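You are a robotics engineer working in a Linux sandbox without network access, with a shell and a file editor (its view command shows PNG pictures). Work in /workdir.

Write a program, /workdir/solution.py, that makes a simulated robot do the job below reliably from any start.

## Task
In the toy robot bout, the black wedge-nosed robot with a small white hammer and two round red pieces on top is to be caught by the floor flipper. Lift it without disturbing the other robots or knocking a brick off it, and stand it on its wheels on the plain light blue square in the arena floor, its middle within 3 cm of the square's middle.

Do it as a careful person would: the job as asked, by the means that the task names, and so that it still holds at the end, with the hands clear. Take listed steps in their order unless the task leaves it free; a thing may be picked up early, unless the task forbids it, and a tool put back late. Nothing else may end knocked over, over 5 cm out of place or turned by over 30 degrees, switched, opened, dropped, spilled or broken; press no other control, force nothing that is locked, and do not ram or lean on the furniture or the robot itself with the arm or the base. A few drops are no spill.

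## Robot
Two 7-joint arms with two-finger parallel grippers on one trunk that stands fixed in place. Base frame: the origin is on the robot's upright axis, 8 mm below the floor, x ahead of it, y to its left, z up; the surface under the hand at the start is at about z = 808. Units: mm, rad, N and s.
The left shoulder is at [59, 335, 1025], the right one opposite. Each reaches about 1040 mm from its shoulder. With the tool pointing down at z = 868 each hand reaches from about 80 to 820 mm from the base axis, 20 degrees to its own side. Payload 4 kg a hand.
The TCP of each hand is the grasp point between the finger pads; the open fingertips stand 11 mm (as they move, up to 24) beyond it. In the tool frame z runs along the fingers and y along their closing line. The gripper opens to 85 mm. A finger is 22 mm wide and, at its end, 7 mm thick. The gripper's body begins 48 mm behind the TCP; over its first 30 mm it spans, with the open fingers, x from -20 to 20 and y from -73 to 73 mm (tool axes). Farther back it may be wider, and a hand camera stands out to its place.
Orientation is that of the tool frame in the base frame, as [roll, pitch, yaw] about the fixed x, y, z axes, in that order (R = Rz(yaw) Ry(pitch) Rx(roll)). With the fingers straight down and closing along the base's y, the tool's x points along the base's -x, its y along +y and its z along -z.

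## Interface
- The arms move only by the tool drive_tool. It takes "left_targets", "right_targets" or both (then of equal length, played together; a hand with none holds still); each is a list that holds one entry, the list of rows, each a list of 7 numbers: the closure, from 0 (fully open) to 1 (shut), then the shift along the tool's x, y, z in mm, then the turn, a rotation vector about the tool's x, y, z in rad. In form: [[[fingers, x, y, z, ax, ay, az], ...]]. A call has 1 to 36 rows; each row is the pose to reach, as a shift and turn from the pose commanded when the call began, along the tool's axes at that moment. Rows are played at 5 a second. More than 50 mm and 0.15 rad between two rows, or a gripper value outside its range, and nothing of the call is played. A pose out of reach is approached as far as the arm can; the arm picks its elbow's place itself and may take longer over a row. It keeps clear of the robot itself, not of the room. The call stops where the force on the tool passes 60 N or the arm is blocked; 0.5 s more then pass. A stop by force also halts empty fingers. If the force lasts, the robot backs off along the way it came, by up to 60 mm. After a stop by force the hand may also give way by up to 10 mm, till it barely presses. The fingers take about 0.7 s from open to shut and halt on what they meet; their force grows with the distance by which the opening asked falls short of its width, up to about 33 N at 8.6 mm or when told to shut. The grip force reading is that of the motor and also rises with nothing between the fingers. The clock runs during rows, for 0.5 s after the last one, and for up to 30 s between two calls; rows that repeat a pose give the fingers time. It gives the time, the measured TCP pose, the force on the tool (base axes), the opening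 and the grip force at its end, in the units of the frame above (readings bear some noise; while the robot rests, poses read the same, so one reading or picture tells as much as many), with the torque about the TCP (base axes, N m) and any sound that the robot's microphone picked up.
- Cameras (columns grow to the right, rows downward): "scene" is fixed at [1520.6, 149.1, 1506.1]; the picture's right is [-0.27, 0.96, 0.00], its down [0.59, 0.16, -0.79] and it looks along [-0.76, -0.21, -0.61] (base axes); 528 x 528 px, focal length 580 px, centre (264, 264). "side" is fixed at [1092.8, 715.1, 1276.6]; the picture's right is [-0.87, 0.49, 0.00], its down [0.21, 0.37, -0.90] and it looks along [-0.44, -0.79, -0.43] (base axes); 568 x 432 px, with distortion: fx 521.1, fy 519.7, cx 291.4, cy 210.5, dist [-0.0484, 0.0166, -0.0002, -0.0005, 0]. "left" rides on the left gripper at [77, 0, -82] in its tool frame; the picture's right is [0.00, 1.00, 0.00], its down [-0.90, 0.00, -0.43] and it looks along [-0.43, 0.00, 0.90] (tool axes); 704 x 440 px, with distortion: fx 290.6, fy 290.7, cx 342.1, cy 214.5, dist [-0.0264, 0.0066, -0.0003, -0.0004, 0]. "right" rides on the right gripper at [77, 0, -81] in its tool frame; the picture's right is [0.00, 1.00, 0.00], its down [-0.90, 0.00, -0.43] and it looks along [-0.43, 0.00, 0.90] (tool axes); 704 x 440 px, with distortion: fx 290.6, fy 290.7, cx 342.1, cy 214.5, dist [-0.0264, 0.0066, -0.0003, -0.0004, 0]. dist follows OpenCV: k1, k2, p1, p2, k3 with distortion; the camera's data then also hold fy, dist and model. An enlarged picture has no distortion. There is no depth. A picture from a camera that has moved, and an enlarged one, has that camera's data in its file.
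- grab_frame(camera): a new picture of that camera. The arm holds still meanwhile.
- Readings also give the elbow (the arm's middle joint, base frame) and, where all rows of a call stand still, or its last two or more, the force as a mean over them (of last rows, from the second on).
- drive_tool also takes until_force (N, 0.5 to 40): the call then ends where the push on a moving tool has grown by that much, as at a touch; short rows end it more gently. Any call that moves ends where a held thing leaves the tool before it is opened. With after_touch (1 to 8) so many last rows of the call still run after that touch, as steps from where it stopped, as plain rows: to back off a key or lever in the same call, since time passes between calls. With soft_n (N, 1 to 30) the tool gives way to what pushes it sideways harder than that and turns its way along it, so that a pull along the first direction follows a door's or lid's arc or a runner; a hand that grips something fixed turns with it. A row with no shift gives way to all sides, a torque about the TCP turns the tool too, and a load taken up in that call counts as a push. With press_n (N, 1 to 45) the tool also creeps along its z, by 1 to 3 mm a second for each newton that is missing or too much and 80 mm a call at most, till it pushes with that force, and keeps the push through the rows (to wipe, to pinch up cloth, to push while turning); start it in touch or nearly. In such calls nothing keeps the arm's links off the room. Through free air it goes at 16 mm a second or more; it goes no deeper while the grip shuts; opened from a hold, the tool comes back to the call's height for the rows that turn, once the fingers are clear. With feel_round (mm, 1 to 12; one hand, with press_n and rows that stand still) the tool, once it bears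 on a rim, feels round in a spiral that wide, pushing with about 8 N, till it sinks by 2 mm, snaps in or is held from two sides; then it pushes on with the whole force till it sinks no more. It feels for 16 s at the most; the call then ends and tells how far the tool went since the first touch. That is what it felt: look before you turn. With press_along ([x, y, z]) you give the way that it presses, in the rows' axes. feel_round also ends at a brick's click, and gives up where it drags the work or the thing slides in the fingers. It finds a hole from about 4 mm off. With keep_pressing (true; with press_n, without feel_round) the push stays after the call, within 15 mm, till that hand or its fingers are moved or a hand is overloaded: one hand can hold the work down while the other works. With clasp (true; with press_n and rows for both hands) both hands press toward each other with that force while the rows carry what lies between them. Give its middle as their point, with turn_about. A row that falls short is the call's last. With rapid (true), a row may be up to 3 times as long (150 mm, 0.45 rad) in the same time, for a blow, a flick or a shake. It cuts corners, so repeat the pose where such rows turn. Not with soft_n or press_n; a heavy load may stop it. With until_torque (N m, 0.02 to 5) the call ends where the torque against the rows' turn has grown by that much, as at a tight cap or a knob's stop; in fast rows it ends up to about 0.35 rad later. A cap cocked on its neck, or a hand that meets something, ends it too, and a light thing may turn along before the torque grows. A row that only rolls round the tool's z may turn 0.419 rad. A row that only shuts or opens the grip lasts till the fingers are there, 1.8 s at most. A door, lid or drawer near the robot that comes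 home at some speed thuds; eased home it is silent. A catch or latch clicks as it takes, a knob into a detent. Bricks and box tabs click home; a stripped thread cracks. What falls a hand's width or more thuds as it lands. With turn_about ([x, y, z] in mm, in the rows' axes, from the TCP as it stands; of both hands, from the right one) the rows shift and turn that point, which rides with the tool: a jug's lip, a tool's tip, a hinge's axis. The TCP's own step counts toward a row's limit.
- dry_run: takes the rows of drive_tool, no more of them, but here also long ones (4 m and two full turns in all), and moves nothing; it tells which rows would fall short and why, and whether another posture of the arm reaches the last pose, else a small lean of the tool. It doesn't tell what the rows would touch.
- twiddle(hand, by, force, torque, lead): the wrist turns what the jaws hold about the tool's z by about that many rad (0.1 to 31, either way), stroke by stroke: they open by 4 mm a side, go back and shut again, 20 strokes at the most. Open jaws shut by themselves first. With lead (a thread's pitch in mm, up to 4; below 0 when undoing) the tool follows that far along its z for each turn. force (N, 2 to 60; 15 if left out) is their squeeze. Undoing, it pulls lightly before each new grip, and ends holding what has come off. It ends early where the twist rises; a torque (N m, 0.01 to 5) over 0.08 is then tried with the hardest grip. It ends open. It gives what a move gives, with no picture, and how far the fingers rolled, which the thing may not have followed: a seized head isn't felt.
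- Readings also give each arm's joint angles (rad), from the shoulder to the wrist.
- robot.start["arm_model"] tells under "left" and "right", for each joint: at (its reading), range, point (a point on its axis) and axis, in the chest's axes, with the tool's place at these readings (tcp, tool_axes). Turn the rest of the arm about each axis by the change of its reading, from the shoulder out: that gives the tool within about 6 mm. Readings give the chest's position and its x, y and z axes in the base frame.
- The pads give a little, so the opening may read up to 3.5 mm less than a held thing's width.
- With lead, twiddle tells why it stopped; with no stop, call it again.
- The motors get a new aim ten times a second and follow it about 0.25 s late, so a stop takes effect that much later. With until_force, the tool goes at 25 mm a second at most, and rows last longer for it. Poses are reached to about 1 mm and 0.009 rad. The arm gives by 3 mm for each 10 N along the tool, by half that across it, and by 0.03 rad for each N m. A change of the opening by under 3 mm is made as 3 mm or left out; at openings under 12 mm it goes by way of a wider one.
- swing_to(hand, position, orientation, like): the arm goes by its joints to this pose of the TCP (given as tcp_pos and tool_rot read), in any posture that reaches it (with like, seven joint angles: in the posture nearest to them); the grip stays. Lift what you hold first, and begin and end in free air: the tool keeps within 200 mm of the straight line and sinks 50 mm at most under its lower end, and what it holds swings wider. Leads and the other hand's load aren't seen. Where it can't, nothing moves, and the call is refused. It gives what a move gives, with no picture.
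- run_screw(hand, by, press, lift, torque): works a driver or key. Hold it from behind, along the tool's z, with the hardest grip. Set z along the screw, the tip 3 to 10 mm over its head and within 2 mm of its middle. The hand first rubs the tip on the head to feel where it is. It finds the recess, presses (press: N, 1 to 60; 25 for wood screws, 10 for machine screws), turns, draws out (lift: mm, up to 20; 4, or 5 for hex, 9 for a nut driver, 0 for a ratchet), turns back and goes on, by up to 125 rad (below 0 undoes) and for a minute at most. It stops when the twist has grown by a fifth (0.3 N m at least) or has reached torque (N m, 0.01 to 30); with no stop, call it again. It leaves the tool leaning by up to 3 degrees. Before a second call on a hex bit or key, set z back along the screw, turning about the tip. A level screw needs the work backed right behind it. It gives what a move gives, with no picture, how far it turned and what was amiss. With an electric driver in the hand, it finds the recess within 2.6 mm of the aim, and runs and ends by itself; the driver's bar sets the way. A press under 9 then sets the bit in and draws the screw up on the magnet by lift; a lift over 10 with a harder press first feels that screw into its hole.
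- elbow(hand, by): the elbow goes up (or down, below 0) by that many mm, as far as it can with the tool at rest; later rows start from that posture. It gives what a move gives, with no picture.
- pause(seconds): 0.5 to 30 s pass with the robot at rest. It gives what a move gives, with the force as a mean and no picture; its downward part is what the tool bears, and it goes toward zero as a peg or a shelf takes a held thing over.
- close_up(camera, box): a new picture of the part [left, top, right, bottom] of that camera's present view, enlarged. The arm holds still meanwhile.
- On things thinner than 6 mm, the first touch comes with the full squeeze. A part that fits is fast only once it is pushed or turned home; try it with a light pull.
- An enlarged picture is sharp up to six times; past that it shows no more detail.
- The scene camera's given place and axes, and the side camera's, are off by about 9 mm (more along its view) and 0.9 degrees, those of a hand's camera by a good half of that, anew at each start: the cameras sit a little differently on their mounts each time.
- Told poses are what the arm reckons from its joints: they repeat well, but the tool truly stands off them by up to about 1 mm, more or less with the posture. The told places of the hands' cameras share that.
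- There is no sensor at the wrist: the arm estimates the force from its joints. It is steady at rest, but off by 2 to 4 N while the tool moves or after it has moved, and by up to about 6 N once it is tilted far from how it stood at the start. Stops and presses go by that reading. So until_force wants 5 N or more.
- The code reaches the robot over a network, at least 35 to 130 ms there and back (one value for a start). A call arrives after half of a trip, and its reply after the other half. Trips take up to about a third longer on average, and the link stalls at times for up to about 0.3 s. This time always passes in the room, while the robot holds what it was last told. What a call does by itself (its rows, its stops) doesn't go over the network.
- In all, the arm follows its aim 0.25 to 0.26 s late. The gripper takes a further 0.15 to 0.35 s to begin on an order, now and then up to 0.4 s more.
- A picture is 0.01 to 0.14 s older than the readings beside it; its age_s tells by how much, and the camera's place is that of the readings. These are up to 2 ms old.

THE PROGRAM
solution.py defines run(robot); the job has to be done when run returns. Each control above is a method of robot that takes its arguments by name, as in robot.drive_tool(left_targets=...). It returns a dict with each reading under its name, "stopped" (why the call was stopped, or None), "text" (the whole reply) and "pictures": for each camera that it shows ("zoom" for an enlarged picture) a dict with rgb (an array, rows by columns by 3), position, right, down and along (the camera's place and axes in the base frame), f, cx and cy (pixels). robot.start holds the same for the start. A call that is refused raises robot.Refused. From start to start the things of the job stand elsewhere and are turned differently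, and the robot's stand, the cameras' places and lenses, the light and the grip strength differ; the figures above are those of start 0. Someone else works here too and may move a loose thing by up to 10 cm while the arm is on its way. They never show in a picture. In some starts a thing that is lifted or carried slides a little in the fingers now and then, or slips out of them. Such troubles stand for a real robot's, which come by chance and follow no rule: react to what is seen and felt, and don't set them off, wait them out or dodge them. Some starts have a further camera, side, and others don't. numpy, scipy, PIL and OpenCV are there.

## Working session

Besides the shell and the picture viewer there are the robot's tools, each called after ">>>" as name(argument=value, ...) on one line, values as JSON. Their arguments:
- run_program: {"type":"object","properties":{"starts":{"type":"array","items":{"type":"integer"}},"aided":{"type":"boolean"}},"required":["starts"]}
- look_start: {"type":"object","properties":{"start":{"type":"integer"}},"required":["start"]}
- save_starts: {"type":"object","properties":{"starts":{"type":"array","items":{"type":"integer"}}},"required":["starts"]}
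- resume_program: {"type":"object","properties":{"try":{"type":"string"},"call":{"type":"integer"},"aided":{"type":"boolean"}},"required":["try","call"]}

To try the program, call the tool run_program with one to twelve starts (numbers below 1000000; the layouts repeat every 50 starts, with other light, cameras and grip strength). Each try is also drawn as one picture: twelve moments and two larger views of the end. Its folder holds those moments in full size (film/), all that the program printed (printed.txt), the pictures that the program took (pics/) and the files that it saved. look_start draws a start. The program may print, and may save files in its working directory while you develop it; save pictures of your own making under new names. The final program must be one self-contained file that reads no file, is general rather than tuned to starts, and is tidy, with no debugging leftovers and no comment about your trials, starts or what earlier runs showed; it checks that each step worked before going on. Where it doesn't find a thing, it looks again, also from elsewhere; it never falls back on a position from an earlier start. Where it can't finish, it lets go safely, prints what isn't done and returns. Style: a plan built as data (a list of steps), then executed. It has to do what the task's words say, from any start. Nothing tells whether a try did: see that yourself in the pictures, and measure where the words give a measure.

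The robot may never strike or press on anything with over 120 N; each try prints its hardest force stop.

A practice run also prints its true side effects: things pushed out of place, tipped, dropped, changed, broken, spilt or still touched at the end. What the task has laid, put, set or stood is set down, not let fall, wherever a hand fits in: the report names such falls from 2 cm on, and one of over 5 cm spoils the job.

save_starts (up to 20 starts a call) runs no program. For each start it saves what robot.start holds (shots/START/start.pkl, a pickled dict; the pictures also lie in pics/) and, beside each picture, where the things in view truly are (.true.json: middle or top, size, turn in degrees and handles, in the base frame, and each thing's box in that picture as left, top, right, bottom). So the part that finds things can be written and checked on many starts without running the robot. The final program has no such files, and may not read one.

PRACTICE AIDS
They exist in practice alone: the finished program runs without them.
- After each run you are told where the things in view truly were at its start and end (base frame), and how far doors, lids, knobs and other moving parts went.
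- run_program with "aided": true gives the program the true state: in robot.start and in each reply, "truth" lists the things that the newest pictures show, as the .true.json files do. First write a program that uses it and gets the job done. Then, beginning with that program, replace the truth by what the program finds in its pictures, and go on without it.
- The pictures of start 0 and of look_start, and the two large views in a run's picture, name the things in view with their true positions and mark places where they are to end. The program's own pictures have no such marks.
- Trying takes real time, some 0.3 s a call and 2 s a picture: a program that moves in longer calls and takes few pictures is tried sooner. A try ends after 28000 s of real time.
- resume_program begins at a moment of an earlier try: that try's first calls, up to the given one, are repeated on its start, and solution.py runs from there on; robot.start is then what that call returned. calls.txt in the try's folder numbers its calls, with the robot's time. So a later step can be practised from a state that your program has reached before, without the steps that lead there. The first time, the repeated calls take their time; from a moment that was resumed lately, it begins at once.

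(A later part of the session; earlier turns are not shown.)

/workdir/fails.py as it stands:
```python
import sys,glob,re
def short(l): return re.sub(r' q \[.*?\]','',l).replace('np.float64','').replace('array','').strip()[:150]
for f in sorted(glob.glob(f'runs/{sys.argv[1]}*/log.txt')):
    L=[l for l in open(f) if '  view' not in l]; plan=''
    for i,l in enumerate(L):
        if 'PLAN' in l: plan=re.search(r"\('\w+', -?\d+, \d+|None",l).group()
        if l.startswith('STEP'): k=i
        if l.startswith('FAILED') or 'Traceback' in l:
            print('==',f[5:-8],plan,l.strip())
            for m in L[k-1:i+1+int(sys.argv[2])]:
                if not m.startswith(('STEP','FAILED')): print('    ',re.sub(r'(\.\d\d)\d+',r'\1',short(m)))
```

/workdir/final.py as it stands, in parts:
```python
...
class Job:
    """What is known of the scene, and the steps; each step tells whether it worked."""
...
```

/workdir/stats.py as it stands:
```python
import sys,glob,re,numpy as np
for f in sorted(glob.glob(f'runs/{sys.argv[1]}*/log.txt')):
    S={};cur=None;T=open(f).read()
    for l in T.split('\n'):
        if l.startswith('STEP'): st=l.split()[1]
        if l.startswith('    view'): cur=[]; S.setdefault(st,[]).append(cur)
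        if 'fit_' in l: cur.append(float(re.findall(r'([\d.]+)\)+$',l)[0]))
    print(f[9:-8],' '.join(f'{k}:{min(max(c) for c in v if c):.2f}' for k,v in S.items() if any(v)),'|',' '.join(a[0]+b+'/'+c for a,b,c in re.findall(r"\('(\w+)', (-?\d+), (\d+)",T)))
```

>>> run_program(starts=[20,21,22,24,26,28,29,1203,4519,77775])

```text
start 20: the program ran to its end; ended at 163 s after 105 calls; force stops 0; side effects: none; picture: runs/018_start20/film.png
truly, at the start (base frame, mm): black wedge toy robot middle [977.0, -281.0, 821.0], turned -83.0 degrees; blue floor flipper square top [953.0, 234.0, 799.0], turned -84.0 degrees; blue armour brick middle [651.0, -167.0, 841.0], turned 31.0 degrees; thin black rod middle [658.0, 151.0, 801.0], turned -84.0 degrees; yellow armour brick middle [633.0, 30.0, 841.0], turned -14.0 degrees; green flipper toy robot rear wheels middle [654.0, -165.0, 811.0], turned to -0.0 degrees (shut 0.0, open 360.0); green flipper toy robot middle [686.0, -145.0, 818.0], turned 31.0 degrees; red spinner toy robot rear wheels middle [637.0, 29.0, 811.0], turned to 0.0 degrees (shut 0.0, open 360.0); grey flywheel middle [676.0, 20.0, 843.0], turned to 0.0 degrees (shut 0.0, open 360.0); grey scoop of the green robot middle [700.0, -137.0, 824.0], turned to -0.0 degrees (shut 0.0, open 70.0); green flipper toy robot front wheels middle [692.0, -142.0, 811.0], turned to -0.0 degrees (shut 0.0, open 360.0); red spinner toy robot middle [667.0, 22.0, 820.0], turned -14.0 degrees; red spinner toy robot front wheels middle [680.0, 19.0, 811.0], turned to 0.0 degrees (shut 0.0, open 360.0); blue armour brick middle [665.0, -540.0, 841.0], turned 16.0 degrees; white flipper toy robot rear wheels middle [669.0, -539.0, 811.0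], turned to -0.0 degrees (shut 0.0, open 360.0); white flipper toy robot middle [704.0, -528.0, 818.0], turned 16.0 degrees
truly, at the end (base frame, mm): black wedge toy robot middle [954.0, 233.0, 821.0], turned 7.0 degrees; blue floor flipper square top [953.0, 234.0, 799.0], turned -84.0 degrees; blue armour brick middle [665.0, -540.0, 841.0], turned 16.0 degrees; white flipper toy robot middle [704.0, -528.0, 818.0], turned 16.0 degrees; grey scoop of the white robot middle [720.0, -524.0, 824.0], turned to -0.0 degrees (shut 0.0, open 70.0); white flipper toy robot front wheels middle [711.0, -526.0, 811.0], turned to -0.0 degrees (shut 0.0, open 360.0); sponge middle [839.0, -485.0, 815.0]; blue armour brick middle [651.0, -167.0, 841.0], turned 31.0 degrees
truly, parts that move: green flipper toy robot rear wheels turns from 0 (shut) to 360 (open) degrees: -0 at the start, -0 to -0 on the way, -0 at the end; red spinner toy robot rear wheels turns from 0 (shut) to 360 (open) degrees: 0 at the start, 0 to 0 on the way, 0 at the end; grey flywheel turns from 0 (shut) to 360 (open) degrees: 0 at the start, 0 to 0 on the way, 0 at the end; grey scoop of the green robot turns from 0 (shut) to 70 (open) degrees: -0 at the start, -0 to -0 on the way, -0 at the end; green flipper toy robot front wheels turns from 0 (shut) to 360 (open) degrees: -0 at the start, -0 to -0 on the way, -0 at the end; red spinner toy robot front wheels turns from 0 (shut) to 360 (open) degrees: 0 at the start, 0 to 0 on the way, 0 at the end; white flipper toy robot rear wheels turns from 0 (shut) to 360 (open) degrees: -0 at the start, -0 to -0 on the way, -0 at the end; grey scoop of the white robot turns from 0 (shut) to 70 (open) degrees: -0 at the start, -0 to -0 on the way, -0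 at the end
The wedge robot stands 0 mm from the square's middle.

start 21: the program ran to its end; ended at 164 s after 103 calls; force stops 0; side effects: none; picture: runs/018_start21/film.png
truly, at the start (base frame, mm): black wedge toy robot middle [904.0, -32.0, 815.0], turned -84.0 degrees; blue floor flipper square top [899.0, 447.0, 793.0], turned -85.0 degrees; yellow armour brick middle [572.0, 253.0, 835.0], turned -15.0 degrees; blue armour brick middle [585.0, 55.0, 835.0], turned 30.0 degrees; grey flywheel middle [615.0, 241.0, 837.0], turned to 0.0 degrees (shut 0.0, open 360.0); red spinner toy robot rear wheels middle [576.0, 252.0, 805.0], turned to 0.0 degrees (shut 0.0, open 360.0); red spinner toy robot middle [606.0, 244.0, 814.0], turned -15.0 degrees; green flipper toy robot rear wheels middle [588.0, 57.0, 805.0], turned to -0.0 degrees (shut 0.0, open 360.0); green flipper toy robot middle [620.0, 75.0, 812.0], turned 30.0 degrees; red spinner toy robot front wheels middle [619.0, 240.0, 805.0], turned to 0.0 degrees (shut 0.0, open 360.0); thin black rod middle [601.0, 373.0, 795.0], turned -85.0 degrees; grey scoop of the green robot middle [635.0, 84.0, 818.0], turned to -0.0 degrees (shut 0.0, open 70.0); green flipper toy robot front wheels middle [626.0, 79.0, 805.0], turned to -0.0 degrees (shut 0.0, open 360.0); blue armour brick middle [588.0, -318.0, 835.0], turned 15.0 degrees; white flipper toy robot rear wheels middle [592.0, -317.0, 805.0], turned to -0.0 degrees (shut 0.0, open 360.0); white flipper toy robot middle [628.0, -308.0, 812.0], turned 15.0 degrees
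truly, at the end (base frame, mm): black wedge toy robot middle [898.0, 448.0, 815.0], turned 19.0 degrees; blue floor flipper square top [899.0, 447.0, 793.0], turned -85.0 degrees; trophy cup middle [609.0, -643.0, 846.0], turned -95.0 degrees; blue armour brick middle [588.0, -318.0, 835.0], turned 15.0 degrees; thin black rod middle [601.0, 373.0, 795.0], turned -85.0 degrees; white flipper toy robot rear wheels middle [592.0, -317.0, 805.0], turned to -0.0 degrees (shut 0.0, open 360.0); white flipper toy robot middle [628.0, -308.0, 812.0], turned 15.0 degrees; grey scoop of the white robot middle [644.0, -304.0, 818.0], turned to -0.0 degrees (shut 0.0, open 70.0); white flipper toy robot front wheels middle [635.0, -306.0, 805.0], turned to -0.0 degrees (shut 0.0, open 360.0); yellow armour brick middle [572.0, 253.0, 835.0], turned -15.0 degrees; grey flywheel middle [615.0, 241.0, 837.0], turned to 0.0 degrees (shut 0.0, open 360.0); red score dial middle [637.0, -768.0, 810.0], turned to 0.0 degrees (shut 0.0, open 200.0); red spinner toy robot rear wheels middle [576.0, 252.0, 805.0], turned to 0.0 degrees (shut 0.0, open 360.0); red spinner toy robot middle [606.0, 244.0, 814.0], turned -15.0 degrees; red spinner toy robot front wheels middle [619.0, 240.0, 805.0], turned to 0.0 degrees (shut 0.0, open 360.0); sponge middle [764.0, -269.0, 809.0]
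truly, parts that move: grey flywheel turns from 0 (shut) to 360 (open) degrees: 0 at the start, 0 to 0 on the way, 0 at the end; red spinner toy robot rear wheels turns from 0 (shut) to 360 (open) degrees: 0 at the start, 0 to 0 on the way, 0 at the end; green flipper toy robot rear wheels turns from 0 (shut) to 360 (open) degrees: -0 at the start, -0 to -0 on the way, -0 at the end; red spinner toy robot front wheels turns from 0 (shut) to 360 (open) degrees: 0 at the start, 0 to 0 on the way, 0 at the end; grey scoop of the green robot turns from 0 (shut) to 70 (open) degrees: -0 at the start, -0 to -0 on the way, -0 at the end; green flipper toy robot front wheels turns from 0 (shut) to 360 (open) degrees: -0 at the start, -0 to -0 on the way, -0 at the end; white flipper toy robot rear wheels turns from 0 (shut) to 360 (open) degrees: -0 at the start, -0 to -0 on the way, -0 at the end; grey scoop of the white robot turns from 0 (shut) to 70 (open) degrees: -0 at the start, -0 to -0 on the way, -0 at the end
The wedge robot stands 1 mm from the square's middle.

start 22: the program ran to its end; ended at 168 s after 113 calls; force stops 0; side effects: none; picture: runs/018_start22/film.png
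truly, at the start (base frame, mm): black wedge toy robot middle [825.0, -143.0, 820.0], turned -87.0 degrees; blue floor flipper square top [899.0, 353.0, 798.0], turned -88.0 degrees; yellow armour brick middle [563.0, 175.0, 839.0], turned -18.0 degrees; grey flywheel middle [605.0, 161.0, 842.0], turned to 0.0 degrees (shut 0.0, open 360.0); red spinner toy robot rear wheels middle [567.0, 174.0, 809.0], turned to 0.0 degrees (shut 0.0, open 360.0); red spinner toy robot middle [596.0, 164.0, 819.0], turned -18.0 degrees; thin black rod middle [597.0, 294.0, 800.0], turned -88.0 degrees; red spinner toy robot front wheels middle [608.0, 160.0, 809.0], turned to 0.0 degrees (shut 0.0, open 360.0); trophy cup middle [553.0, -721.0, 850.0], turned -98.0 degrees; blue armour brick middle [565.0, -23.0, 839.0], turned 27.0 degrees; blue armour brick middle [549.0, -396.0, 839.0], turned 12.0 degrees; grey scoop of the green robot middle [616.0, 3.0, 822.0], turned to -0.0 degrees (shut 0.0, open 70.0); green flipper toy robot middle [601.0, -4.0, 817.0], turned 27.0 degrees; green flipper toy robot front wheels middle [608.0, -1.0, 809.0], turned to -0.0 degrees (shut 0.0, open 360.0); green flipper toy robot rear wheels middle [568.0, -21.0, 809.0], turned to -0.0 degrees (shut 0.0, open 360.0); white flipper toy robot rear wheels middle [553.0, -395.0, 809.0], turned to -0.0 degrees (shut 0.0, open 360.0)
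truly, at the end (base frame, mm): black wedge toy robot middle [902.0, 353.0, 820.0], turned 2.0 degrees; blue floor flipper square top [899.0, 353.0, 798.0], turned -88.0 degrees; blue armour brick middle [549.0, -396.0, 839.0], turned 12.0 degrees; white flipper toy robot middle [589.0, -388.0, 817.0], turned 12.0 degrees; grey scoop of the white robot middle [605.0, -384.0, 822.0], turned to -0.0 degrees (shut 0.0, open 70.0); white flipper toy robot rear wheels middle [553.0, -395.0, 809.0], turned to -0.0 degrees (shut 0.0, open 360.0); white flipper toy robot front wheels middle [596.0, -386.0, 809.0], turned to -0.0 degrees (shut 0.0, open 360.0); trophy cup middle [553.0, -721.0, 850.0], turned -98.0 degrees; sponge middle [727.0, -355.0, 814.0]; thin black rod middle [597.0, 294.0, 800.0], turned -88.0 degrees; bell plunger middle [843.0, -562.0, 858.0], slid to -0.0 (shut 0.0, open 6.0); dial middle [829.0, -432.0, 845.0], turned to 0.0 degrees (shut 0.0, open 355.0); kitchen timer middle [829.0, -432.0, 815.0], turned -78.0 degrees; bout bell middle [843.0, -562.0, 824.0], turned -88.0 degrees; yellow armour brick middle [563.0, 175.0, 839.0], turned -18.0 degrees; red score dial middle [575.0, -847.0, 815.0], turned to 0.0 degrees (shut 0.0, open 200.0)
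truly, parts that move: grey flywheel turns from 0 (shut) to 360 (open) degrees: 0 at the start, 0 to 0 on the way, 0 at the end; red spinner toy robot rear wheels turns from 0 (shut) to 360 (open) degrees: 0 at the start, 0 to 0 on the way, 0 at the end; red spinner toy robot front wheels turns from 0 (shut) to 360 (open) degrees: 0 at the start, 0 to 0 on the way, 0 at the end; grey scoop of the green robot turns from 0 (shut) to 70 (open) degrees: -0 at the start, -0 to -0 on the way, -0 at the end; green flipper toy robot front wheels turns from 0 (shut) to 360 (open) degrees: -0 at the start, -0 to -0 on the way, -0 at the end; green flipper toy robot rear wheels turns from 0 (shut) to 360 (open) degrees: -0 at the start, -0 to -0 on the way, -0 at the end; white flipper toy robot rear wheels turns from 0 (shut) to 360 (open) degrees: -0 at the start, -0 to -0 on the way, -0 at the end; red score dial turns from 0 (shut) to 200 (open) degrees: 0 at the start, 0 to 0 on the way, 0 at the end
The wedge robot stands 3 mm from the square's middle.

start 24: the program ran to its end; ended at 160 s after 106 calls; force stops 0; side effects: none; picture: runs/018_start24/film.png
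truly, at the start (base frame, mm): black wedge toy robot middle [918.0, -255.0, 817.0], turned -94.0 degrees; blue floor flipper square top [962.0, 254.0, 795.0], turned -95.0 degrees; yellow armour brick middle [608.0, 117.0, 837.0], turned -25.0 degrees; grey flywheel middle [648.0, 98.0, 839.0], turned to 0.0 degrees (shut 0.0, open 360.0); red spinner toy robot rear wheels middle [612.0, 115.0, 807.0], turned to 0.0 degrees (shut 0.0, open 360.0); thin black rod middle [656.0, 230.0, 797.0], turned -95.0 degrees; red spinner toy robot middle [640.0, 102.0, 816.0], turned -25.0 degrees; red spinner toy robot front wheels middle [652.0, 96.0, 807.0], turned to 0.0 degrees (shut 0.0, open 360.0); blue armour brick middle [587.0, -80.0, 837.0], turned 20.0 degrees; green flipper toy robot rear wheels middle [591.0, -79.0, 807.0], turned to -0.0 degrees (shut 0.0, open 360.0); green flipper toy robot middle [626.0, -66.0, 814.0], turned 20.0 degrees; grey scoop of the green robot middle [642.0, -60.0, 820.0], turned to -0.0 degrees (shut 0.0, open 70.0); green flipper toy robot front wheels middle [632.0, -64.0, 807.0], turned to -0.0 degrees (shut 0.0, open 360.0); blue armour brick middle [528.0, -449.0, 837.0], turned 5.0 degrees; white flipper toy robot rear wheels middle [532.0, -449.0, 807.0], turned to -0.0 degrees (shut 0.0, open 360.0); white flipper toy robot middle [569.0, -446.0, 814.0], turned 5.0 degrees
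truly, at the end (base frame, mm): black wedge toy robot middle [962.0, 253.0, 817.0], turned 11.0 degrees; blue floor flipper square top [962.0, 254.0, 795.0], turned -95.0 degrees; blue armour brick middle [528.0, -449.0, 837.0], turned 5.0 degrees; grey scoop of the white robot middle [586.0, -444.0, 820.0], turned to -0.0 degrees (shut 0.0, open 70.0); white flipper toy robot middle [569.0, -446.0, 814.0], turned 5.0 degrees; white flipper toy robot rear wheels middle [532.0, -449.0, 807.0], turned to -0.0 degrees (shut 0.0, open 360.0); white flipper toy robot front wheels middle [576.0, -445.0, 807.0], turned to -0.0 degrees (shut 0.0, open 360.0); sponge middle [710.0, -429.0, 811.0]; trophy cup middle [495.0, -772.0, 848.0], turned -105.0 degrees; kitchen timer middle [803.0, -518.0, 812.0], turned -85.0 degrees; bout bell middle [802.0, -648.0, 821.0], turned -95.0 degrees; thin black rod middle [656.0, 230.0, 797.0], turned -95.0 degrees
truly, parts that move: grey flywheel turns from 0 (shut) to 360 (open) degrees: 0 at the start, 0 to 0 on the way, 0 at the end; red spinner toy robot rear wheels turns from 0 (shut) to 360 (open) degrees: 0 at the start, 0 to 0 on the way, 0 at the end; red spinner toy robot front wheels turns from 0 (shut) to 360 (open) degrees: 0 at the start, 0 to 0 on the way, 0 at the end; green flipper toy robot rear wheels turns from 0 (shut) to 360 (open) degrees: -0 at the start, -0 to -0 on the way, -0 at the end; grey scoop of the green robot turns from 0 (shut) to 70 (open) degrees: -0 at the start, -0 to -0 on the way, -0 at the end; green flipper toy robot front wheels turns from 0 (shut) to 360 (open) degrees: -0 at the start, -0 to -0 on the way, -0 at the end; white flipper toy robot rear wheels turns from 0 (shut) to 360 (open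) degrees: -0 at the start, -0 to -0 on the way, -0 at the end; grey scoop of the white robot turns from 0 (shut) to 70 (open) degrees: -0 at the start, -0 to -0 on the way, -0 at the end
The wedge robot stands 0 mm from the square's middle.

start 26: the program ran to its end; ended at 188 s after 131 calls; force stops 0; side effects: none; picture: runs/018_start26/film.png
truly, at the start (base frame, mm): black wedge toy robot middle [908.0, -86.0, 813.0], turned -83.0 degrees; blue floor flipper square top [900.0, 415.0, 791.0], turned -84.0 degrees; trophy cup middle [628.0, -679.0, 843.0], turned -94.0 degrees; yellow armour brick middle [577.0, 215.0, 832.0], turned -14.0 degrees; grey flywheel middle [620.0, 204.0, 835.0], turned to 0.0 degrees (shut 0.0, open 360.0); red spinner toy robot rear wheels middle [581.0, 214.0, 802.0], turned to 0.0 degrees (shut 0.0, open 360.0); red spinner toy robot middle [611.0, 207.0, 812.0], turned -14.0 degrees; thin black rod middle [604.0, 336.0, 793.0], turned -84.0 degrees; red spinner toy robot front wheels middle [624.0, 203.0, 802.0], turned to 0.0 degrees (shut 0.0, open 360.0); blue armour brick middle [602.0, -355.0, 832.0], turned 16.0 degrees; white flipper toy robot rear wheels middle [605.0, -354.0, 802.0], turned to -0.0 degrees (shut 0.0, open 360.0); red score dial middle [658.0, -804.0, 808.0], turned to 0.0 degrees (shut 0.0, open 200.0); white flipper toy robot middle [641.0, -344.0, 810.0], turned 16.0 degrees; grey scoop of the white robot middle [657.0, -340.0, 815.0], turned to -0.0 degrees (shut 0.0, open 70.0); blue armour brick middle [592.0, 18.0, 832.0], turned 31.0 degrees; grey scoop of the green robot middle [642.0, 47.0, 815.0], turned to -0.0 degrees (shut 0.0, open 70.0)
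truly, at the end (base frame, mm): black wedge toy robot middle [900.0, 415.0, 813.0], turned 21.0 degrees; blue floor flipper square top [900.0, 415.0, 791.0], turned -84.0 degrees; blue armour brick middle [602.0, -355.0, 832.0], turned 16.0 degrees; trophy cup middle [628.0, -679.0, 843.0], turned -94.0 degrees; white flipper toy robot rear wheels middle [605.0, -354.0, 802.0], turned to -0.0 degrees (shut 0.0, open 360.0); white flipper toy robot middle [641.0, -344.0, 810.0], turned 16.0 degrees; grey scoop of the white robot middle [657.0, -340.0, 815.0], turned to -0.0 degrees (shut 0.0, open 70.0); white flipper toy robot front wheels middle [648.0, -343.0, 802.0], turned to -0.0 degrees (shut 0.0, open 360.0); thin black rod middle [604.0, 336.0, 793.0], turned -84.0 degrees; yellow armour brick middle [577.0, 215.0, 832.0], turned -14.0 degrees; grey flywheel middle [620.0, 204.0, 835.0], turned to 0.0 degrees (shut 0.0, open 360.0); red score dial middle [658.0, -804.0, 808.0], turned to 0.0 degrees (shut 0.0, open 200.0); red spinner toy robot rear wheels middle [581.0, 214.0, 802.0], turned to 0.0 degrees (shut 0.0, open 360.0); red spinner toy robot middle [611.0, 207.0, 812.0], turned -14.0 degrees; sponge middle [777.0, -303.0, 807.0]; red spinner toy robot front wheels middle [624.0, 203.0, 802.0], turned to 0.0 degrees (shut 0.0, open 360.0)
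truly, parts that move: grey flywheel turns from 0 (shut) to 360 (open) degrees: 0 at the start, 0 to 0 on the way, 0 at the end; red spinner toy robot rear wheels turns from 0 (shut) to 360 (open) degrees: 0 at the start, 0 to 0 on the way, 0 at the end; red spinner toy robot front wheels turns from 0 (shut) to 360 (open) degrees: 0 at the start, 0 to 0 on the way, 0 at the end; white flipper toy robot rear wheels turns from 0 (shut) to 360 (open) degrees: -0 at the start, -0 to -0 on the way, -0 at the end; red score dial turns from 0 (shut) to 200 (open) degrees: 0 at the start, 0 to 0 on the way, 0 at the end; grey scoop of the white robot turns from 0 (shut) to 70 (open) degrees: -0 at the start, -0 to -0 on the way, -0 at the end; grey scoop of the green robot turns from 0 (shut) to 70 (open) degrees: -0 at the start, -0 to -0 on the way, -0 at the end; blue score dial turns from 0 (shut) to 200 (open) degrees: 0 at the start, 0 to 0 on the way, 0 at the end
Could not carry the toy: letting go and looking again.
The wedge robot stands 1 mm from the square's middle.

start 28: the program ran to its end; ended at 160 s after 107 calls; force stops 0; side effects: none; picture: runs/018_start28/film.png
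truly, at the start (base frame, mm): black wedge toy robot middle [853.0, -194.0, 816.0], turned -90.0 degrees; blue floor flipper square top [929.0, 308.0, 794.0], turned -91.0 degrees; yellow armour brick middle [586.0, 145.0, 835.0], turned -21.0 degrees; grey flywheel middle [628.0, 129.0, 838.0], turned to 0.0 degrees (shut 0.0, open 360.0); red spinner toy robot rear wheels middle [590.0, 144.0, 805.0], turned to 0.0 degrees (shut 0.0, open 360.0); red spinner toy robot middle [619.0, 133.0, 815.0], turned -21.0 degrees; blue armour brick middle [580.0, -53.0, 835.0], turned 24.0 degrees; red spinner toy robot front wheels middle [631.0, 128.0, 805.0], turned to 0.0 degrees (shut 0.0, open 360.0); thin black rod middle [626.0, 262.0, 796.0], turned -91.0 degrees; green flipper toy robot rear wheels middle [584.0, -51.0, 805.0], turned to -0.0 degrees (shut 0.0, open 360.0); green flipper toy robot middle [618.0, -36.0, 813.0], turned 24.0 degrees; blue armour brick middle [549.0, -425.0, 835.0], turned 9.0 degrees; grey scoop of the green robot middle [633.0, -29.0, 818.0], turned to -0.0 degrees (shut 0.0, open 70.0); green flipper toy robot front wheels middle [624.0, -33.0, 805.0], turned to -0.0 degrees (shut 0.0, open 360.0); white flipper toy robot rear wheels middle [553.0, -425.0, 805.0], turned to -0.0 degrees (shut 0.0, open 360.0); white flipper toy robot middle [590.0, -419.0, 813.0], turned 9.0 degrees
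truly, at the end (base frame, mm): black wedge toy robot middle [928.0, 308.0, 816.0], turned 14.0 degrees; blue floor flipper square top [929.0, 308.0, 794.0], turned -91.0 degrees; blue armour brick middle [549.0, -425.0, 835.0], turned 9.0 degrees; white flipper toy robot middle [590.0, -419.0, 813.0], turned 9.0 degrees; grey scoop of the white robot middle [606.0, -416.0, 818.0], turned to -0.0 degrees (shut 0.0, open 70.0); white flipper toy robot rear wheels middle [553.0, -425.0, 805.0], turned to -0.0 degrees (shut 0.0, open 360.0); white flipper toy robot front wheels middle [597.0, -417.0, 805.0], turned to -0.0 degrees (shut 0.0, open 360.0); trophy cup middle [541.0, -750.0, 846.0], turned -101.0 degrees; sponge middle [729.0, -392.0, 810.0]; dial middle [828.0, -473.0, 841.0], turned to 0.0 degrees (shut 0.0, open 355.0); thin black rod middle [626.0, 262.0, 796.0], turned -91.0 degrees; kitchen timer middle [828.0, -473.0, 811.0], turned -81.0 degrees; bout bell middle [837.0, -603.0, 820.0], turned -91.0 degrees
truly, parts that move: grey flywheel turns from 0 (shut) to 360 (open) degrees: 0 at the start, 0 to 0 on the way, 0 at the end; red spinner toy robot rear wheels turns from 0 (shut) to 360 (open) degrees: 0 at the start, 0 to 0 on the way, 0 at the end; red spinner toy robot front wheels turns from 0 (shut) to 360 (open) degrees: 0 at the start, 0 to 0 on the way, 0 at the end; green flipper toy robot rear wheels turns from 0 (shut) to 360 (open) degrees: -0 at the start, -0 to -0 on the way, -0 at the end; grey scoop of the green robot turns from 0 (shut) to 70 (open) degrees: -0 at the start, -0 to -0 on the way, -0 at the end; green flipper toy robot front wheels turns from 0 (shut) to 360 (open) degrees: -0 at the start, -0 to -0 on the way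, -0 at the end; white flipper toy robot rear wheels turns from 0 (shut) to 360 (open) degrees: -0 at the start, -0 to -0 on the way, -0 at the end; grey scoop of the white robot turns from 0 (shut) to 70 (open) degrees: -0 at the start, -0 to -0 on the way, -0 at the end
The wedge robot stands 1 mm from the square's middle.

start 29: the program ran to its end; ended at 158 s after 103 calls; force stops 0; side effects: none; picture: runs/018_start29/film.png
truly, at the start (base frame, mm): black wedge toy robot middle [885.0, -244.0, 828.0], turned -90.0 degrees; blue floor flipper square top [937.0, 295.0, 806.0], turned -91.0 degrees; blue armour brick middle [583.0, -62.0, 848.0], turned 24.0 degrees; yellow armour brick middle [592.0, 136.0, 848.0], turned -21.0 degrees; green flipper toy robot rear wheels middle [587.0, -60.0, 818.0], turned to -0.0 degrees (shut 0.0, open 360.0); grey flywheel middle [633.0, 120.0, 850.0], turned to 0.0 degrees (shut 0.0, open 360.0); red spinner toy robot rear wheels middle [596.0, 134.0, 818.0], turned to 0.0 degrees (shut 0.0, open 360.0); green flipper toy robot middle [621.0, -46.0, 825.0], turned 24.0 degrees; red spinner toy robot middle [625.0, 123.0, 828.0], turned -21.0 degrees; grey scoop of the green robot middle [636.0, -39.0, 831.0], turned to -0.0 degrees (shut 0.0, open 70.0); green flipper toy robot front wheels middle [627.0, -43.0, 818.0], turned to -0.0 degrees (shut 0.0, open 360.0); red spinner toy robot front wheels middle [637.0, 118.0, 818.0], turned to 0.0 degrees (shut 0.0, open 360.0); thin black rod middle [633.0, 252.0, 808.0], turned -91.0 degrees; blue armour brick middle [547.0, -434.0, 848.0], turned 9.0 degrees; white flipper toy robot rear wheels middle [551.0, -433.0, 818.0], turned to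 -0.0 degrees (shut 0.0, open 360.0); white flipper toy robot middle [588.0, -428.0, 825.0], turned 9.0 degrees
truly, at the end (base frame, mm): black wedge toy robot middle [937.0, 295.0, 828.0], turned 14.0 degrees; blue floor flipper square top [937.0, 295.0, 806.0], turned -91.0 degrees; blue armour brick middle [547.0, -434.0, 848.0], turned 9.0 degrees; grey scoop of the white robot middle [604.0, -425.0, 831.0], turned to -0.0 degrees (shut 0.0, open 70.0); white flipper toy robot middle [588.0, -428.0, 825.0], turned 9.0 degrees; white flipper toy robot rear wheels middle [551.0, -433.0, 818.0], turned to -0.0 degrees (shut 0.0, open 360.0); white flipper toy robot front wheels middle [595.0, -427.0, 818.0], turned to -0.0 degrees (shut 0.0, open 360.0); trophy cup middle [534.0, -758.0, 859.0], turned -101.0 degrees; sponge middle [727.0, -403.0, 823.0]; dial middle [825.0, -485.0, 854.0], turned to 0.0 degrees (shut 0.0, open 355.0); kitchen timer middle [825.0, -485.0, 824.0], turned -81.0 degrees; thin black rod middle [633.0, 252.0, 808.0], turned -91.0 degrees
truly, parts that move: green flipper toy robot rear wheels turns from 0 (shut) to 360 (open) degrees: -0 at the start, -0 to -0 on the way, -0 at the end; grey flywheel turns from 0 (shut) to 360 (open) degrees: 0 at the start, 0 to 0 on the way, 0 at the end; red spinner toy robot rear wheels turns from 0 (shut) to 360 (open) degrees: 0 at the start, 0 to 0 on the way, 0 at the end; grey scoop of the green robot turns from 0 (shut) to 70 (open) degrees: -0 at the start, -0 to -0 on the way, -0 at the end; green flipper toy robot front wheels turns from 0 (shut) to 360 (open) degrees: -0 at the start, -0 to -0 on the way, -0 at the end; red spinner toy robot front wheels turns from 0 (shut) to 360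 (open) degrees: 0 at the start, 0 to 0 on the way, 0 at the end; white flipper toy robot rear wheels turns from 0 (shut) to 360 (open) degrees: -0 at the start, -0 to -0 on the way, -0 at the end; grey scoop of the white robot turns from 0 (shut) to 70 (open) degrees: -0 at the start, -0 to -0 on the way, -0 at the end
The wedge robot stands 1 mm from the square's middle.

start 1203: the program ran to its end; ended at 159 s after 103 calls; force stops 0; side effects: none; picture: runs/018_start1203/film.png
truly, at the start (base frame, mm): black wedge toy robot middle [974.0, -190.0, 822.0], turned -82.0 degrees; blue floor flipper square top [910.0, 261.0, 800.0], turned -83.0 degrees; blue armour brick middle [612.0, -143.0, 842.0], turned 32.0 degrees; green flipper toy robot rear wheels middle [616.0, -141.0, 812.0], turned to -0.0 degrees (shut 0.0, open 360.0); green flipper toy robot middle [647.0, -121.0, 819.0], turned 32.0 degrees; grey scoop of the green robot middle [661.0, -112.0, 825.0], turned to -0.0 degrees (shut 0.0, open 70.0); green flipper toy robot front wheels middle [653.0, -118.0, 812.0], turned to -0.0 degrees (shut 0.0, open 360.0); yellow armour brick middle [592.0, 54.0, 842.0], turned -13.0 degrees; grey flywheel middle [635.0, 44.0, 844.0], turned to 0.0 degrees (shut 0.0, open 360.0); thin black rod middle [616.0, 175.0, 802.0], turned -83.0 degrees; red spinner toy robot rear wheels middle [596.0, 53.0, 812.0], turned to 0.0 degrees (shut 0.0, open 360.0); red spinner toy robot middle [626.0, 46.0, 822.0], turned -13.0 degrees; red spinner toy robot front wheels middle [639.0, 43.0, 812.0], turned to 0.0 degrees (shut 0.0, open 360.0)
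truly, at the end (base frame, mm): black wedge toy robot middle [909.0, 259.0, 822.0], turned 22.0 degrees; blue floor flipper square top [910.0, 261.0, 800.0], turned -83.0 degrees; blue armour brick middle [630.0, -516.0, 842.0], turned 17.0 degrees; white flipper toy robot middle [670.0, -504.0, 819.0], turned 17.0 degrees; grey scoop of the white robot middle [686.0, -499.0, 825.0], turned to -0.0 degrees (shut 0.0, open 70.0); sponge middle [804.0, -459.0, 817.0]; trophy cup middle [664.0, -839.0, 853.0], turned -93.0 degrees
truly, parts that move: green flipper toy robot rear wheels turns from 0 (shut) to 360 (open) degrees: -0 at the start, -0 to -0 on the way, -0 at the end; grey scoop of the green robot turns from 0 (shut) to 70 (open) degrees: -0 at the start, -0 to -0 on the way, -0 at the end; green flipper toy robot front wheels turns from 0 (shut) to 360 (open) degrees: -0 at the start, -0 to -0 on the way, -0 at the end; grey flywheel turns from 0 (shut) to 360 (open) degrees: 0 at the start, 0 to 0 on the way, 0 at the end; red spinner toy robot rear wheels turns from 0 (shut) to 360 (open) degrees: 0 at the start, 0 to 0 on the way, 0 at the end; red spinner toy robot front wheels turns from 0 (shut) to 360 (open) degrees: 0 at the start, 0 to 0 on the way, 0 at the end; white flipper toy robot rear wheels turns from 0 (shut) to 360 (open) degrees: -0 at the start, -0 to -0 on the way, -0 at the end; grey scoop of the white robot turns from 0 (shut) to 70 (open) degrees: -0 at the start, -0 to -0 on the way, -0 at the end
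The wedge robot stands 2 mm from the square's middle.

start 4519: the program ran to its end; ended at 178 s after 108 calls; force stops 0; side effects: none; picture: runs/018_start4519/film.png
truly, at the start (base frame, mm): black wedge toy robot middle [864.0, -304.0, 828.0], turned -95.0 degrees; blue floor flipper square top [992.0, 190.0, 806.0], turned -96.0 degrees; yellow armour brick middle [636.0, 58.0, 847.0], turned -26.0 degrees; blue armour brick middle [547.0, -506.0, 847.0], turned 4.0 degrees; red spinner toy robot rear wheels middle [639.0, 57.0, 817.0], turned to 0.0 degrees (shut 0.0, open 360.0); grey flywheel middle [675.0, 39.0, 850.0], turned to 0.0 degrees (shut 0.0, open 360.0); red spinner toy robot middle [667.0, 43.0, 827.0], turned -26.0 degrees; white flipper toy robot rear wheels middle [551.0, -506.0, 817.0], turned to -0.0 degrees (shut 0.0, open 360.0); thin black rod middle [685.0, 171.0, 808.0], turned -96.0 degrees; red spinner toy robot front wheels middle [679.0, 38.0, 817.0], turned to 0.0 degrees (shut 0.0, open 360.0); white flipper toy robot middle [588.0, -503.0, 825.0], turned 4.0 degrees; trophy cup middle [509.0, -829.0, 858.0], turned -106.0 degrees; white flipper toy robot front wheels middle [595.0, -502.0, 817.0], turned to -0.0 degrees (shut 0.0, open 360.0); grey scoop of the white robot middle [605.0, -502.0, 830.0], turned to -0.0 degrees (shut 0.0, open 70.0); blue armour brick middle [612.0, -138.0, 847.0], turned 19.0 degrees; green flipper toy robot rear wheels middle [616.0, -137.0, 817.0], turned to -0.0 degrees (shut 0.0, open 360.0)
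truly, at the end (base frame, mm): black wedge toy robot middle [983.0, 191.0, 828.0], turned -6.0 degrees; blue floor flipper square top [992.0, 190.0, 806.0], turned -96.0 degrees; blue armour brick middle [547.0, -506.0, 847.0], turned 4.0 degrees; grey scoop of the white robot middle [605.0, -502.0, 830.0], turned to -0.0 degrees (shut 0.0, open 70.0); white flipper toy robot middle [588.0, -503.0, 825.0], turned 4.0 degrees; white flipper toy robot rear wheels middle [551.0, -506.0, 817.0], turned to -0.0 degrees (shut 0.0, open 360.0); white flipper toy robot front wheels middle [595.0, -502.0, 817.0], turned to -0.0 degrees (shut 0.0, open 360.0); sponge middle [729.0, -489.0, 822.0]; dial middle [821.0, -579.0, 854.0], turned to 0.0 degrees (shut 0.0, open 355.0); kitchen timer middle [821.0, -579.0, 823.0], turned -86.0 degrees; trophy cup middle [509.0, -829.0, 858.0], turned -106.0 degrees; bell plunger middle [818.0, -709.0, 866.0], slid to -0.0 (shut 0.0, open 6.0); bout bell middle [818.0, -709.0, 832.0], turned -96.0 degrees
truly, parts that move: red spinner toy robot rear wheels turns from 0 (shut) to 360 (open) degrees: 0 at the start, 0 to 0 on the way, 0 at the end; grey flywheel turns from 0 (shut) to 360 (open) degrees: 0 at the start, 0 to 0 on the way, 0 at the end; white flipper toy robot rear wheels turns from 0 (shut) to 360 (open) degrees: -0 at the start, -0 to -0 on the way, -0 at the end; red spinner toy robot front wheels turns from 0 (shut) to 360 (open) degrees: 0 at the start, 0 to 0 on the way, 0 at the end; white flipper toy robot front wheels turns from 0 (shut) to 360 (open) degrees: -0 at the start, -0 to -0 on the way, -0 at the end; grey scoop of the white robot turns from 0 (shut) to 70 (open) degrees: -0 at the start, -0 to -0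 on the way, -0 at the end; green flipper toy robot rear wheels turns from 0 (shut) to 360 (open) degrees: -0 at the start, -0 to -0 on the way, -0 at the end; dial turns from 0 (shut) to 355 (open) degrees: 0 at the start, 0 to 0 on the way, 0 at the end
The wedge robot stands 9 mm from the square's middle.

start 77775: the program ran to its end; ended at 159 s after 100 calls; force stops 0; side effects: none; picture: runs/018_start77775/film.png
truly, at the start (base frame, mm): black wedge toy robot middle [944.0, -58.0, 830.0], turned -83.0 degrees; blue floor flipper square top [899.0, 471.0, 808.0], turned -84.0 degrees; blue armour brick middle [591.0, 74.0, 850.0], turned 31.0 degrees; blue armour brick middle [600.0, -299.0, 850.0], turned 16.0 degrees; green flipper toy robot rear wheels middle [594.0, 76.0, 819.0], turned to -0.0 degrees (shut 0.0, open 360.0); white flipper toy robot rear wheels middle [604.0, -298.0, 819.0], turned to -0.0 degrees (shut 0.0, open 360.0); green flipper toy robot middle [626.0, 95.0, 827.0], turned 31.0 degrees; white flipper toy robot middle [640.0, -288.0, 827.0], turned 16.0 degrees; yellow armour brick middle [575.0, 272.0, 850.0], turned -14.0 degrees; grey scoop of the white robot middle [656.0, -283.0, 832.0], turned to -0.0 degrees (shut 0.0, open 70.0); white flipper toy robot front wheels middle [647.0, -286.0, 819.0], turned to -0.0 degrees (shut 0.0, open 360.0); grey scoop of the green robot middle [641.0, 104.0, 832.0], turned to -0.0 degrees (shut 0.0, open 70.0); green flipper toy robot front wheels middle [632.0, 99.0, 819.0], turned to -0.0 degrees (shut 0.0, open 360.0); grey flywheel middle [618.0, 261.0, 852.0], turned to 0.0 degrees (shut 0.0, open 360.0); red spinner toy robot rear wheels middle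 [579.0, 271.0, 819.0], turned to 0.0 degrees (shut 0.0, open 360.0); red spinner toy robot middle [609.0, 263.0, 829.0], turned -14.0 degrees
truly, at the end (base frame, mm): black wedge toy robot middle [898.0, 469.0, 830.0], turned 21.0 degrees; blue floor flipper square top [899.0, 471.0, 808.0], turned -84.0 degrees; trophy cup middle [627.0, -623.0, 860.0], turned -94.0 degrees; thin black rod middle [602.0, 392.0, 810.0], turned -84.0 degrees; blue armour brick middle [600.0, -299.0, 850.0], turned 16.0 degrees; yellow armour brick middle [575.0, 272.0, 850.0], turned -14.0 degrees; white flipper toy robot rear wheels middle [604.0, -298.0, 819.0], turned to -0.0 degrees (shut 0.0, open 360.0); grey flywheel middle [618.0, 261.0, 852.0], turned to 0.0 degrees (shut 0.0, open 360.0); white flipper toy robot middle [640.0, -288.0, 827.0], turned 16.0 degrees; red score dial middle [657.0, -748.0, 825.0], turned to 0.0 degrees (shut 0.0, open 200.0); grey scoop of the white robot middle [656.0, -283.0, 832.0], turned to -0.0 degrees (shut 0.0, open 70.0); red spinner toy robot rear wheels middle [579.0, 271.0, 819.0], turned to 0.0 degrees (shut 0.0, open 360.0); red spinner toy robot middle [609.0, 263.0, 829.0], turned -14.0 degrees; white flipper toy robot front wheels middle [647.0, -286.0, 819.0], turned to -0.0 degrees (shut 0.0, open 360.0); red spinner toy robot front wheels middle [622.0, 260.0, 819.0], turned to 0.0 degrees (shut 0.0, open 360.0); white hammer arm middle [892.0, 484.0, 849.0], turned to -0.0 degrees (shut 0.0, open 110.0)
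truly, parts that move: green flipper toy robot rear wheels turns from 0 (shut) to 360 (open) degrees: -0 at the start, -0 to -0 on the way, -0 at the end; white flipper toy robot rear wheels turns from 0 (shut) to 360 (open) degrees: -0 at the start, -0 to -0 on the way, -0 at the end; grey scoop of the white robot turns from 0 (shut) to 70 (open) degrees: -0 at the start, -0 to -0 on the way, -0 at the end; white flipper toy robot front wheels turns from 0 (shut) to 360 (open) degrees: -0 at the start, -0 to -0 on the way, -0 at the end; grey scoop of the green robot turns from 0 (shut) to 70 (open) degrees: -0 at the start, -0 to -0 on the way, -0 at the end; green flipper toy robot front wheels turns from 0 (shut) to 360 (open) degrees: -0 at the start, -0 to -0 on the way, -0 at the end; grey flywheel turns from 0 (shut) to 360 (open) degrees: 0 at the start, 0 to 0 on the way, 0 at the end; red spinner toy robot rear wheels turns from 0 (shut) to 360 (open) degrees: 0 at the start, 0 to 0 on the way, 0 at the end
The wedge robot stands 0 mm from the square's middle.
```

```bash
cd /workdir && cp final.py v018.py; python stats.py 018; python fails.py 018 0; cat > tour.py <<'E'

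Job.fixed_views = lambda self: iter(())
_map = Job.map_floor
def _m(self):
    r = _map(self); print('mapped', r, self.toy); self.toy = None; return r
Job.map_floor = _m
_cc = choose_carry; _n = [0]
def choose_carry(*a):
    _n[0] += 1
    return None if _n[0] == 2 else _cc(*a)
E
cat final.py devtail.py tour.py > solution.py
```

```text
start1203 find:0.91 calibrate:0.96 measure:0.90 look:0.89 line:0.91 lower:0.84 lift:0.89 carry:0.86 see:0.92 | r90/45 l0/40
start20 find:0.89 calibrate:0.97 measure:0.90 look:0.88 line:0.84 lower:0.84 lift:0.88 carry:0.87 see:0.93 | r90/45 l0/40
start21 find:0.89 calibrate:0.96 measure:0.89 look:0.96 line:0.83 lower:0.80 lift:0.83 carry:0.80 see:0.94 | r90/45 l0/40
start22 find:0.95 calibrate:0.96 measure:0.89 look:0.96 line:0.84 lower:0.80 lift:0.85 carry:0.80 see:0.97 set:0.86 let:0.87 | r90/30 l0/35
start24 find:0.88 calibrate:0.96 measure:0.90 look:0.90 line:0.81 lower:0.87 lift:0.89 carry:0.88 see:0.94 | r90/35 l0/40
start26 find:0.89 calibrate:0.96 measure:0.89 look:0.86 line:0.88 lower:0.84 lift:0.91 see:0.93 carry:0.88 | r90/40 r90/35 l0/40
start28 find:0.93 calibrate:0.96 measure:0.91 look:0.97 line:0.81 lower:0.81 lift:0.86 carry:0.83 see:0.95 | r90/30 l0/40
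start29 find:0.90 calibrate:0.96 measure:0.91 look:0.88 line:0.83 lower:0.79 lift:0.80 carry:0.82 see:0.94 | r90/30 l0/40
start4519 find:0.94 calibrate:0.98 measure:0.90 look:0.96 line:0.84 lower:0.80 lift:0.83 carry:0.85 see:0.93 | r90/30 l0/45
start77775 find:0.86 calibrate:0.99 measure:0.90 look:0.87 line:0.79 lower:0.73 lift:0.81 carry:0.86 see:0.92 | r90/48 l0/40
== 018_start26 ('right', 90, 40 FAILED carry the toy
     fit_pose 0.0 (([908.79, -88.48, 800.57,  -1.45]), (0.91))
     #48 dr right t 77.2 tcp [890.7, -61.4, 844.5] F [2.1, 0.4, 1.0] w 64.4 0.0 STOP stopped in row 8 (right hand): the held thing left the tool; the comma
```

>>> run_program(starts=[119,123])

```text
start 119: the program ran to its end; ended at 390 s after 290 calls; force stops 0; side effects: none; picture: runs/019_start119/film.png
truly, at the start (base frame, mm): black wedge toy robot middle [864.0, -304.0, 826.0], turned -95.0 degrees; blue floor flipper square top [992.0, 190.0, 804.0], turned -96.0 degrees; yellow armour brick middle [636.0, 58.0, 845.0], turned -26.0 degrees; red spinner toy robot rear wheels middle [639.0, 57.0, 815.0], turned to 0.0 degrees (shut 0.0, open 360.0); grey flywheel middle [675.0, 39.0, 848.0], turned to 0.0 degrees (shut 0.0, open 360.0); red spinner toy robot middle [667.0, 43.0, 825.0], turned -26.0 degrees; blue armour brick middle [612.0, -138.0, 845.0], turned 19.0 degrees; red spinner toy robot front wheels middle [679.0, 38.0, 815.0], turned to 0.0 degrees (shut 0.0, open 360.0); thin black rod middle [685.0, 171.0, 806.0], turned -96.0 degrees; green flipper toy robot rear wheels middle [616.0, -137.0, 815.0], turned to -0.0 degrees (shut 0.0, open 360.0); green flipper toy robot middle [651.0, -125.0, 823.0], turned 19.0 degrees; blue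 armour brick middle [547.0, -506.0, 845.0], turned 4.0 degrees; grey scoop of the green robot middle [666.0, -119.0, 828.0], turned to -0.0 degrees (shut 0.0, open 70.0); green flipper toy robot front wheels middle [657.0, -122.0, 815.0], turned to -0.0 degrees (shut 0.0, open 360.0); white flipper toy robot rear wheels middle [551.0, -506.0, 815.0], turned to -0.0 degrees (shut 0.0, open 360.0); white flipper toy robot middle [588.0, -503.0, 823.0], turned 4.0 degrees
truly, at the end (base frame, mm): black wedge toy robot middle [984.0, 191.0, 826.0], turned -6.0 degrees; blue floor flipper square top [992.0, 190.0, 804.0], turned -96.0 degrees; blue armour brick middle [547.0, -506.0, 845.0], turned 4.0 degrees; grey scoop of the white robot middle [605.0, -502.0, 828.0], turned to -0.0 degrees (shut 0.0, open 70.0); white flipper toy robot middle [588.0, -503.0, 823.0], turned 4.0 degrees; white flipper toy robot front wheels middle [595.0, -502.0, 815.0], turned to -0.0 degrees (shut 0.0, open 360.0); sponge middle [729.0, -489.0, 820.0]; dial middle [821.0, -579.0, 851.0], turned to 0.0 degrees (shut 0.0, open 355.0); kitchen timer middle [821.0, -579.0, 821.0], turned -86.0 degrees; trophy cup middle [509.0, -829.0, 856.0], turned -106.0 degrees
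truly, parts that move: red spinner toy robot rear wheels turns from 0 (shut) to 360 (open) degrees: 0 at the start, 0 to 0 on the way, 0 at the end; grey flywheel turns from 0 (shut) to 360 (open) degrees: 0 at the start, 0 to 0 on the way, 0 at the end; red spinner toy robot front wheels turns from 0 (shut) to 360 (open) degrees: 0 at the start, 0 to 0 on the way, 0 at the end; green flipper toy robot rear wheels turns from 0 (shut) to 360 (open) degrees: -0 at the start, -0 to -0 on the way, -0 at the end; grey scoop of the green robot turns from 0 (shut) to 70 (open) degrees: -0 at the start, -0 to -0 on the way, -0 at the end; green flipper toy robot front wheels turns from 0 (shut) to 360 (open) degrees: -0 at the start, -0 to -0 on the way, -0 at the end; white flipper toy robot rear wheels turns from 0 (shut) to 360 (open) degrees: -0 at the start, -0 to -0 on the way, -0 at the end; grey scoop of the white robot turns from 0 (shut) to 70 (open) degrees: -0 at the start, -0 to -0 on the way, -0 at the end
mapped True [ 865.22 -305.06  802.92   -1.65]
Could not carry the toy: letting go and looking again.
mapped True [ 837.6  -232.19  802.92   -1.16]
Could not carry the toy: letting go and looking again.
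Could not carry the toy: letting go and looking again.
Could not carry the toy: letting go and looking again.
Could not carry the toy: letting go and looking again.
Could not lift the toy: letting go and looking again.
Could not carry the toy: letting go and looking again.
The wedge robot stands 8 mm from the square's middle.

start 123: the program ran to its end; ended at 193 s after 124 calls; force stops 0; side effects: none; picture: runs/019_start123/film.png
truly, at the start (base frame, mm): black wedge toy robot middle [936.0, -33.0, 819.0], turned -83.0 degrees; blue floor flipper square top [886.0, 497.0, 797.0], turned -84.0 degrees; trophy cup middle [613.0, -597.0, 849.0], turned -94.0 degrees; yellow armour brick middle [562.0, 297.0, 838.0], turned -14.0 degrees; grey flywheel middle [605.0, 286.0, 841.0], turned to 0.0 degrees (shut 0.0, open 360.0); red spinner toy robot rear wheels middle [566.0, 296.0, 808.0], turned to 0.0 degrees (shut 0.0, open 360.0); red spinner toy robot middle [596.0, 288.0, 818.0], turned -14.0 degrees; red spinner toy robot front wheels middle [609.0, 285.0, 808.0], turned to 0.0 degrees (shut 0.0, open 360.0); red score dial middle [643.0, -722.0, 814.0], turned to 0.0 degrees (shut 0.0, open 200.0); thin black rod middle [589.0, 418.0, 799.0], turned -84.0 degrees; blue armour brick middle [578.0, 100.0, 838.0], turned 31.0 degrees; blue armour brick middle [587.0, -274.0, 838.0], turned 16.0 degrees; grey scoop of the green robot middle [627.0, 129.0, 821.0], turned to -0.0 degrees (shut 0.0, open 70.0); green flipper toy robot middle [613.0, 121.0, 816.0], turned 31.0 degrees; green flipper toy robot rear wheels middle [581.0, 102.0, 808.0], turned to -0.0 degrees (shut 0.0, open 360.0); green flipper toy robot front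 wheels middle [619.0, 124.0, 808.0], turned to -0.0 degrees (shut 0.0, open 360.0)
truly, at the end (base frame, mm): black wedge toy robot middle [885.0, 496.0, 819.0], turned 20.0 degrees; blue floor flipper square top [886.0, 497.0, 797.0], turned -84.0 degrees; trophy cup middle [613.0, -597.0, 849.0], turned -94.0 degrees; thin black rod middle [589.0, 418.0, 799.0], turned -84.0 degrees; yellow armour brick middle [562.0, 297.0, 838.0], turned -14.0 degrees; grey flywheel middle [605.0, 286.0, 841.0], turned to 0.0 degrees (shut 0.0, open 360.0); blue armour brick middle [587.0, -274.0, 838.0], turned 16.0 degrees; red score dial middle [643.0, -722.0, 814.0], turned to 0.0 degrees (shut 0.0, open 200.0); red spinner toy robot rear wheels middle [566.0, 296.0, 808.0], turned to 0.0 degrees (shut 0.0, open 360.0); red spinner toy robot middle [596.0, 288.0, 818.0], turned -14.0 degrees; red spinner toy robot front wheels middle [609.0, 285.0, 808.0], turned to 0.0 degrees (shut 0.0, open 360.0); white flipper toy robot rear wheels middle [591.0, -273.0, 808.0], turned to -0.0 degrees (shut 0.0, open 360.0); white flipper toy robot middle [626.0, -263.0, 816.0], turned 16.0 degrees; grey scoop of the white robot middle [643.0, -258.0, 821.0], turned to -0.0 degrees (shut 0.0, open 70.0); white flipper toy robot front wheels middle [633.0, -261.0, 808.0], turned to -0.0 degrees (shut 0.0, open 360.0); blue score dial middle [652.0, -813.0, 814.0], turned to 0.0 degrees (shut 0.0, open 200.0)
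truly, parts that move: grey flywheel turns from 0 (shut) to 360 (open) degrees: 0 at the start, 0 to 0 on the way, 0 at the end; red spinner toy robot rear wheels turns from 0 (shut) to 360 (open) degrees: 0 at the start, 0 to 0 on the way, 0 at the end; red spinner toy robot front wheels turns from 0 (shut) to 360 (open) degrees: 0 at the start, 0 to 0 on the way, 0 at the end; red score dial turns from 0 (shut) to 200 (open) degrees: 0 at the start, 0 to 0 on the way, 0 at the end; grey scoop of the green robot turns from 0 (shut) to 70 (open) degrees: -0 at the start, -0 to -0 on the way, -0 at the end; green flipper toy robot rear wheels turns from 0 (shut) to 360 (open) degrees: -0 at the start, -0 to -0 on the way, -0 at the end; green flipper toy robot front wheels turns from 0 (shut) to 360 (open) degrees: -0 at the start, -0 to -0 on the way, -0 at the end; blue score dial turns from 0 (shut) to 200 (open) degrees: 0 at the start, 0 to 0 on the way, 0 at the end
mapped True [937.32 -33.94 796.34  -1.47]
mapped True [876.52  21.29 796.34  -0.82]
The wedge robot stands 0 mm from the square's middle.
```

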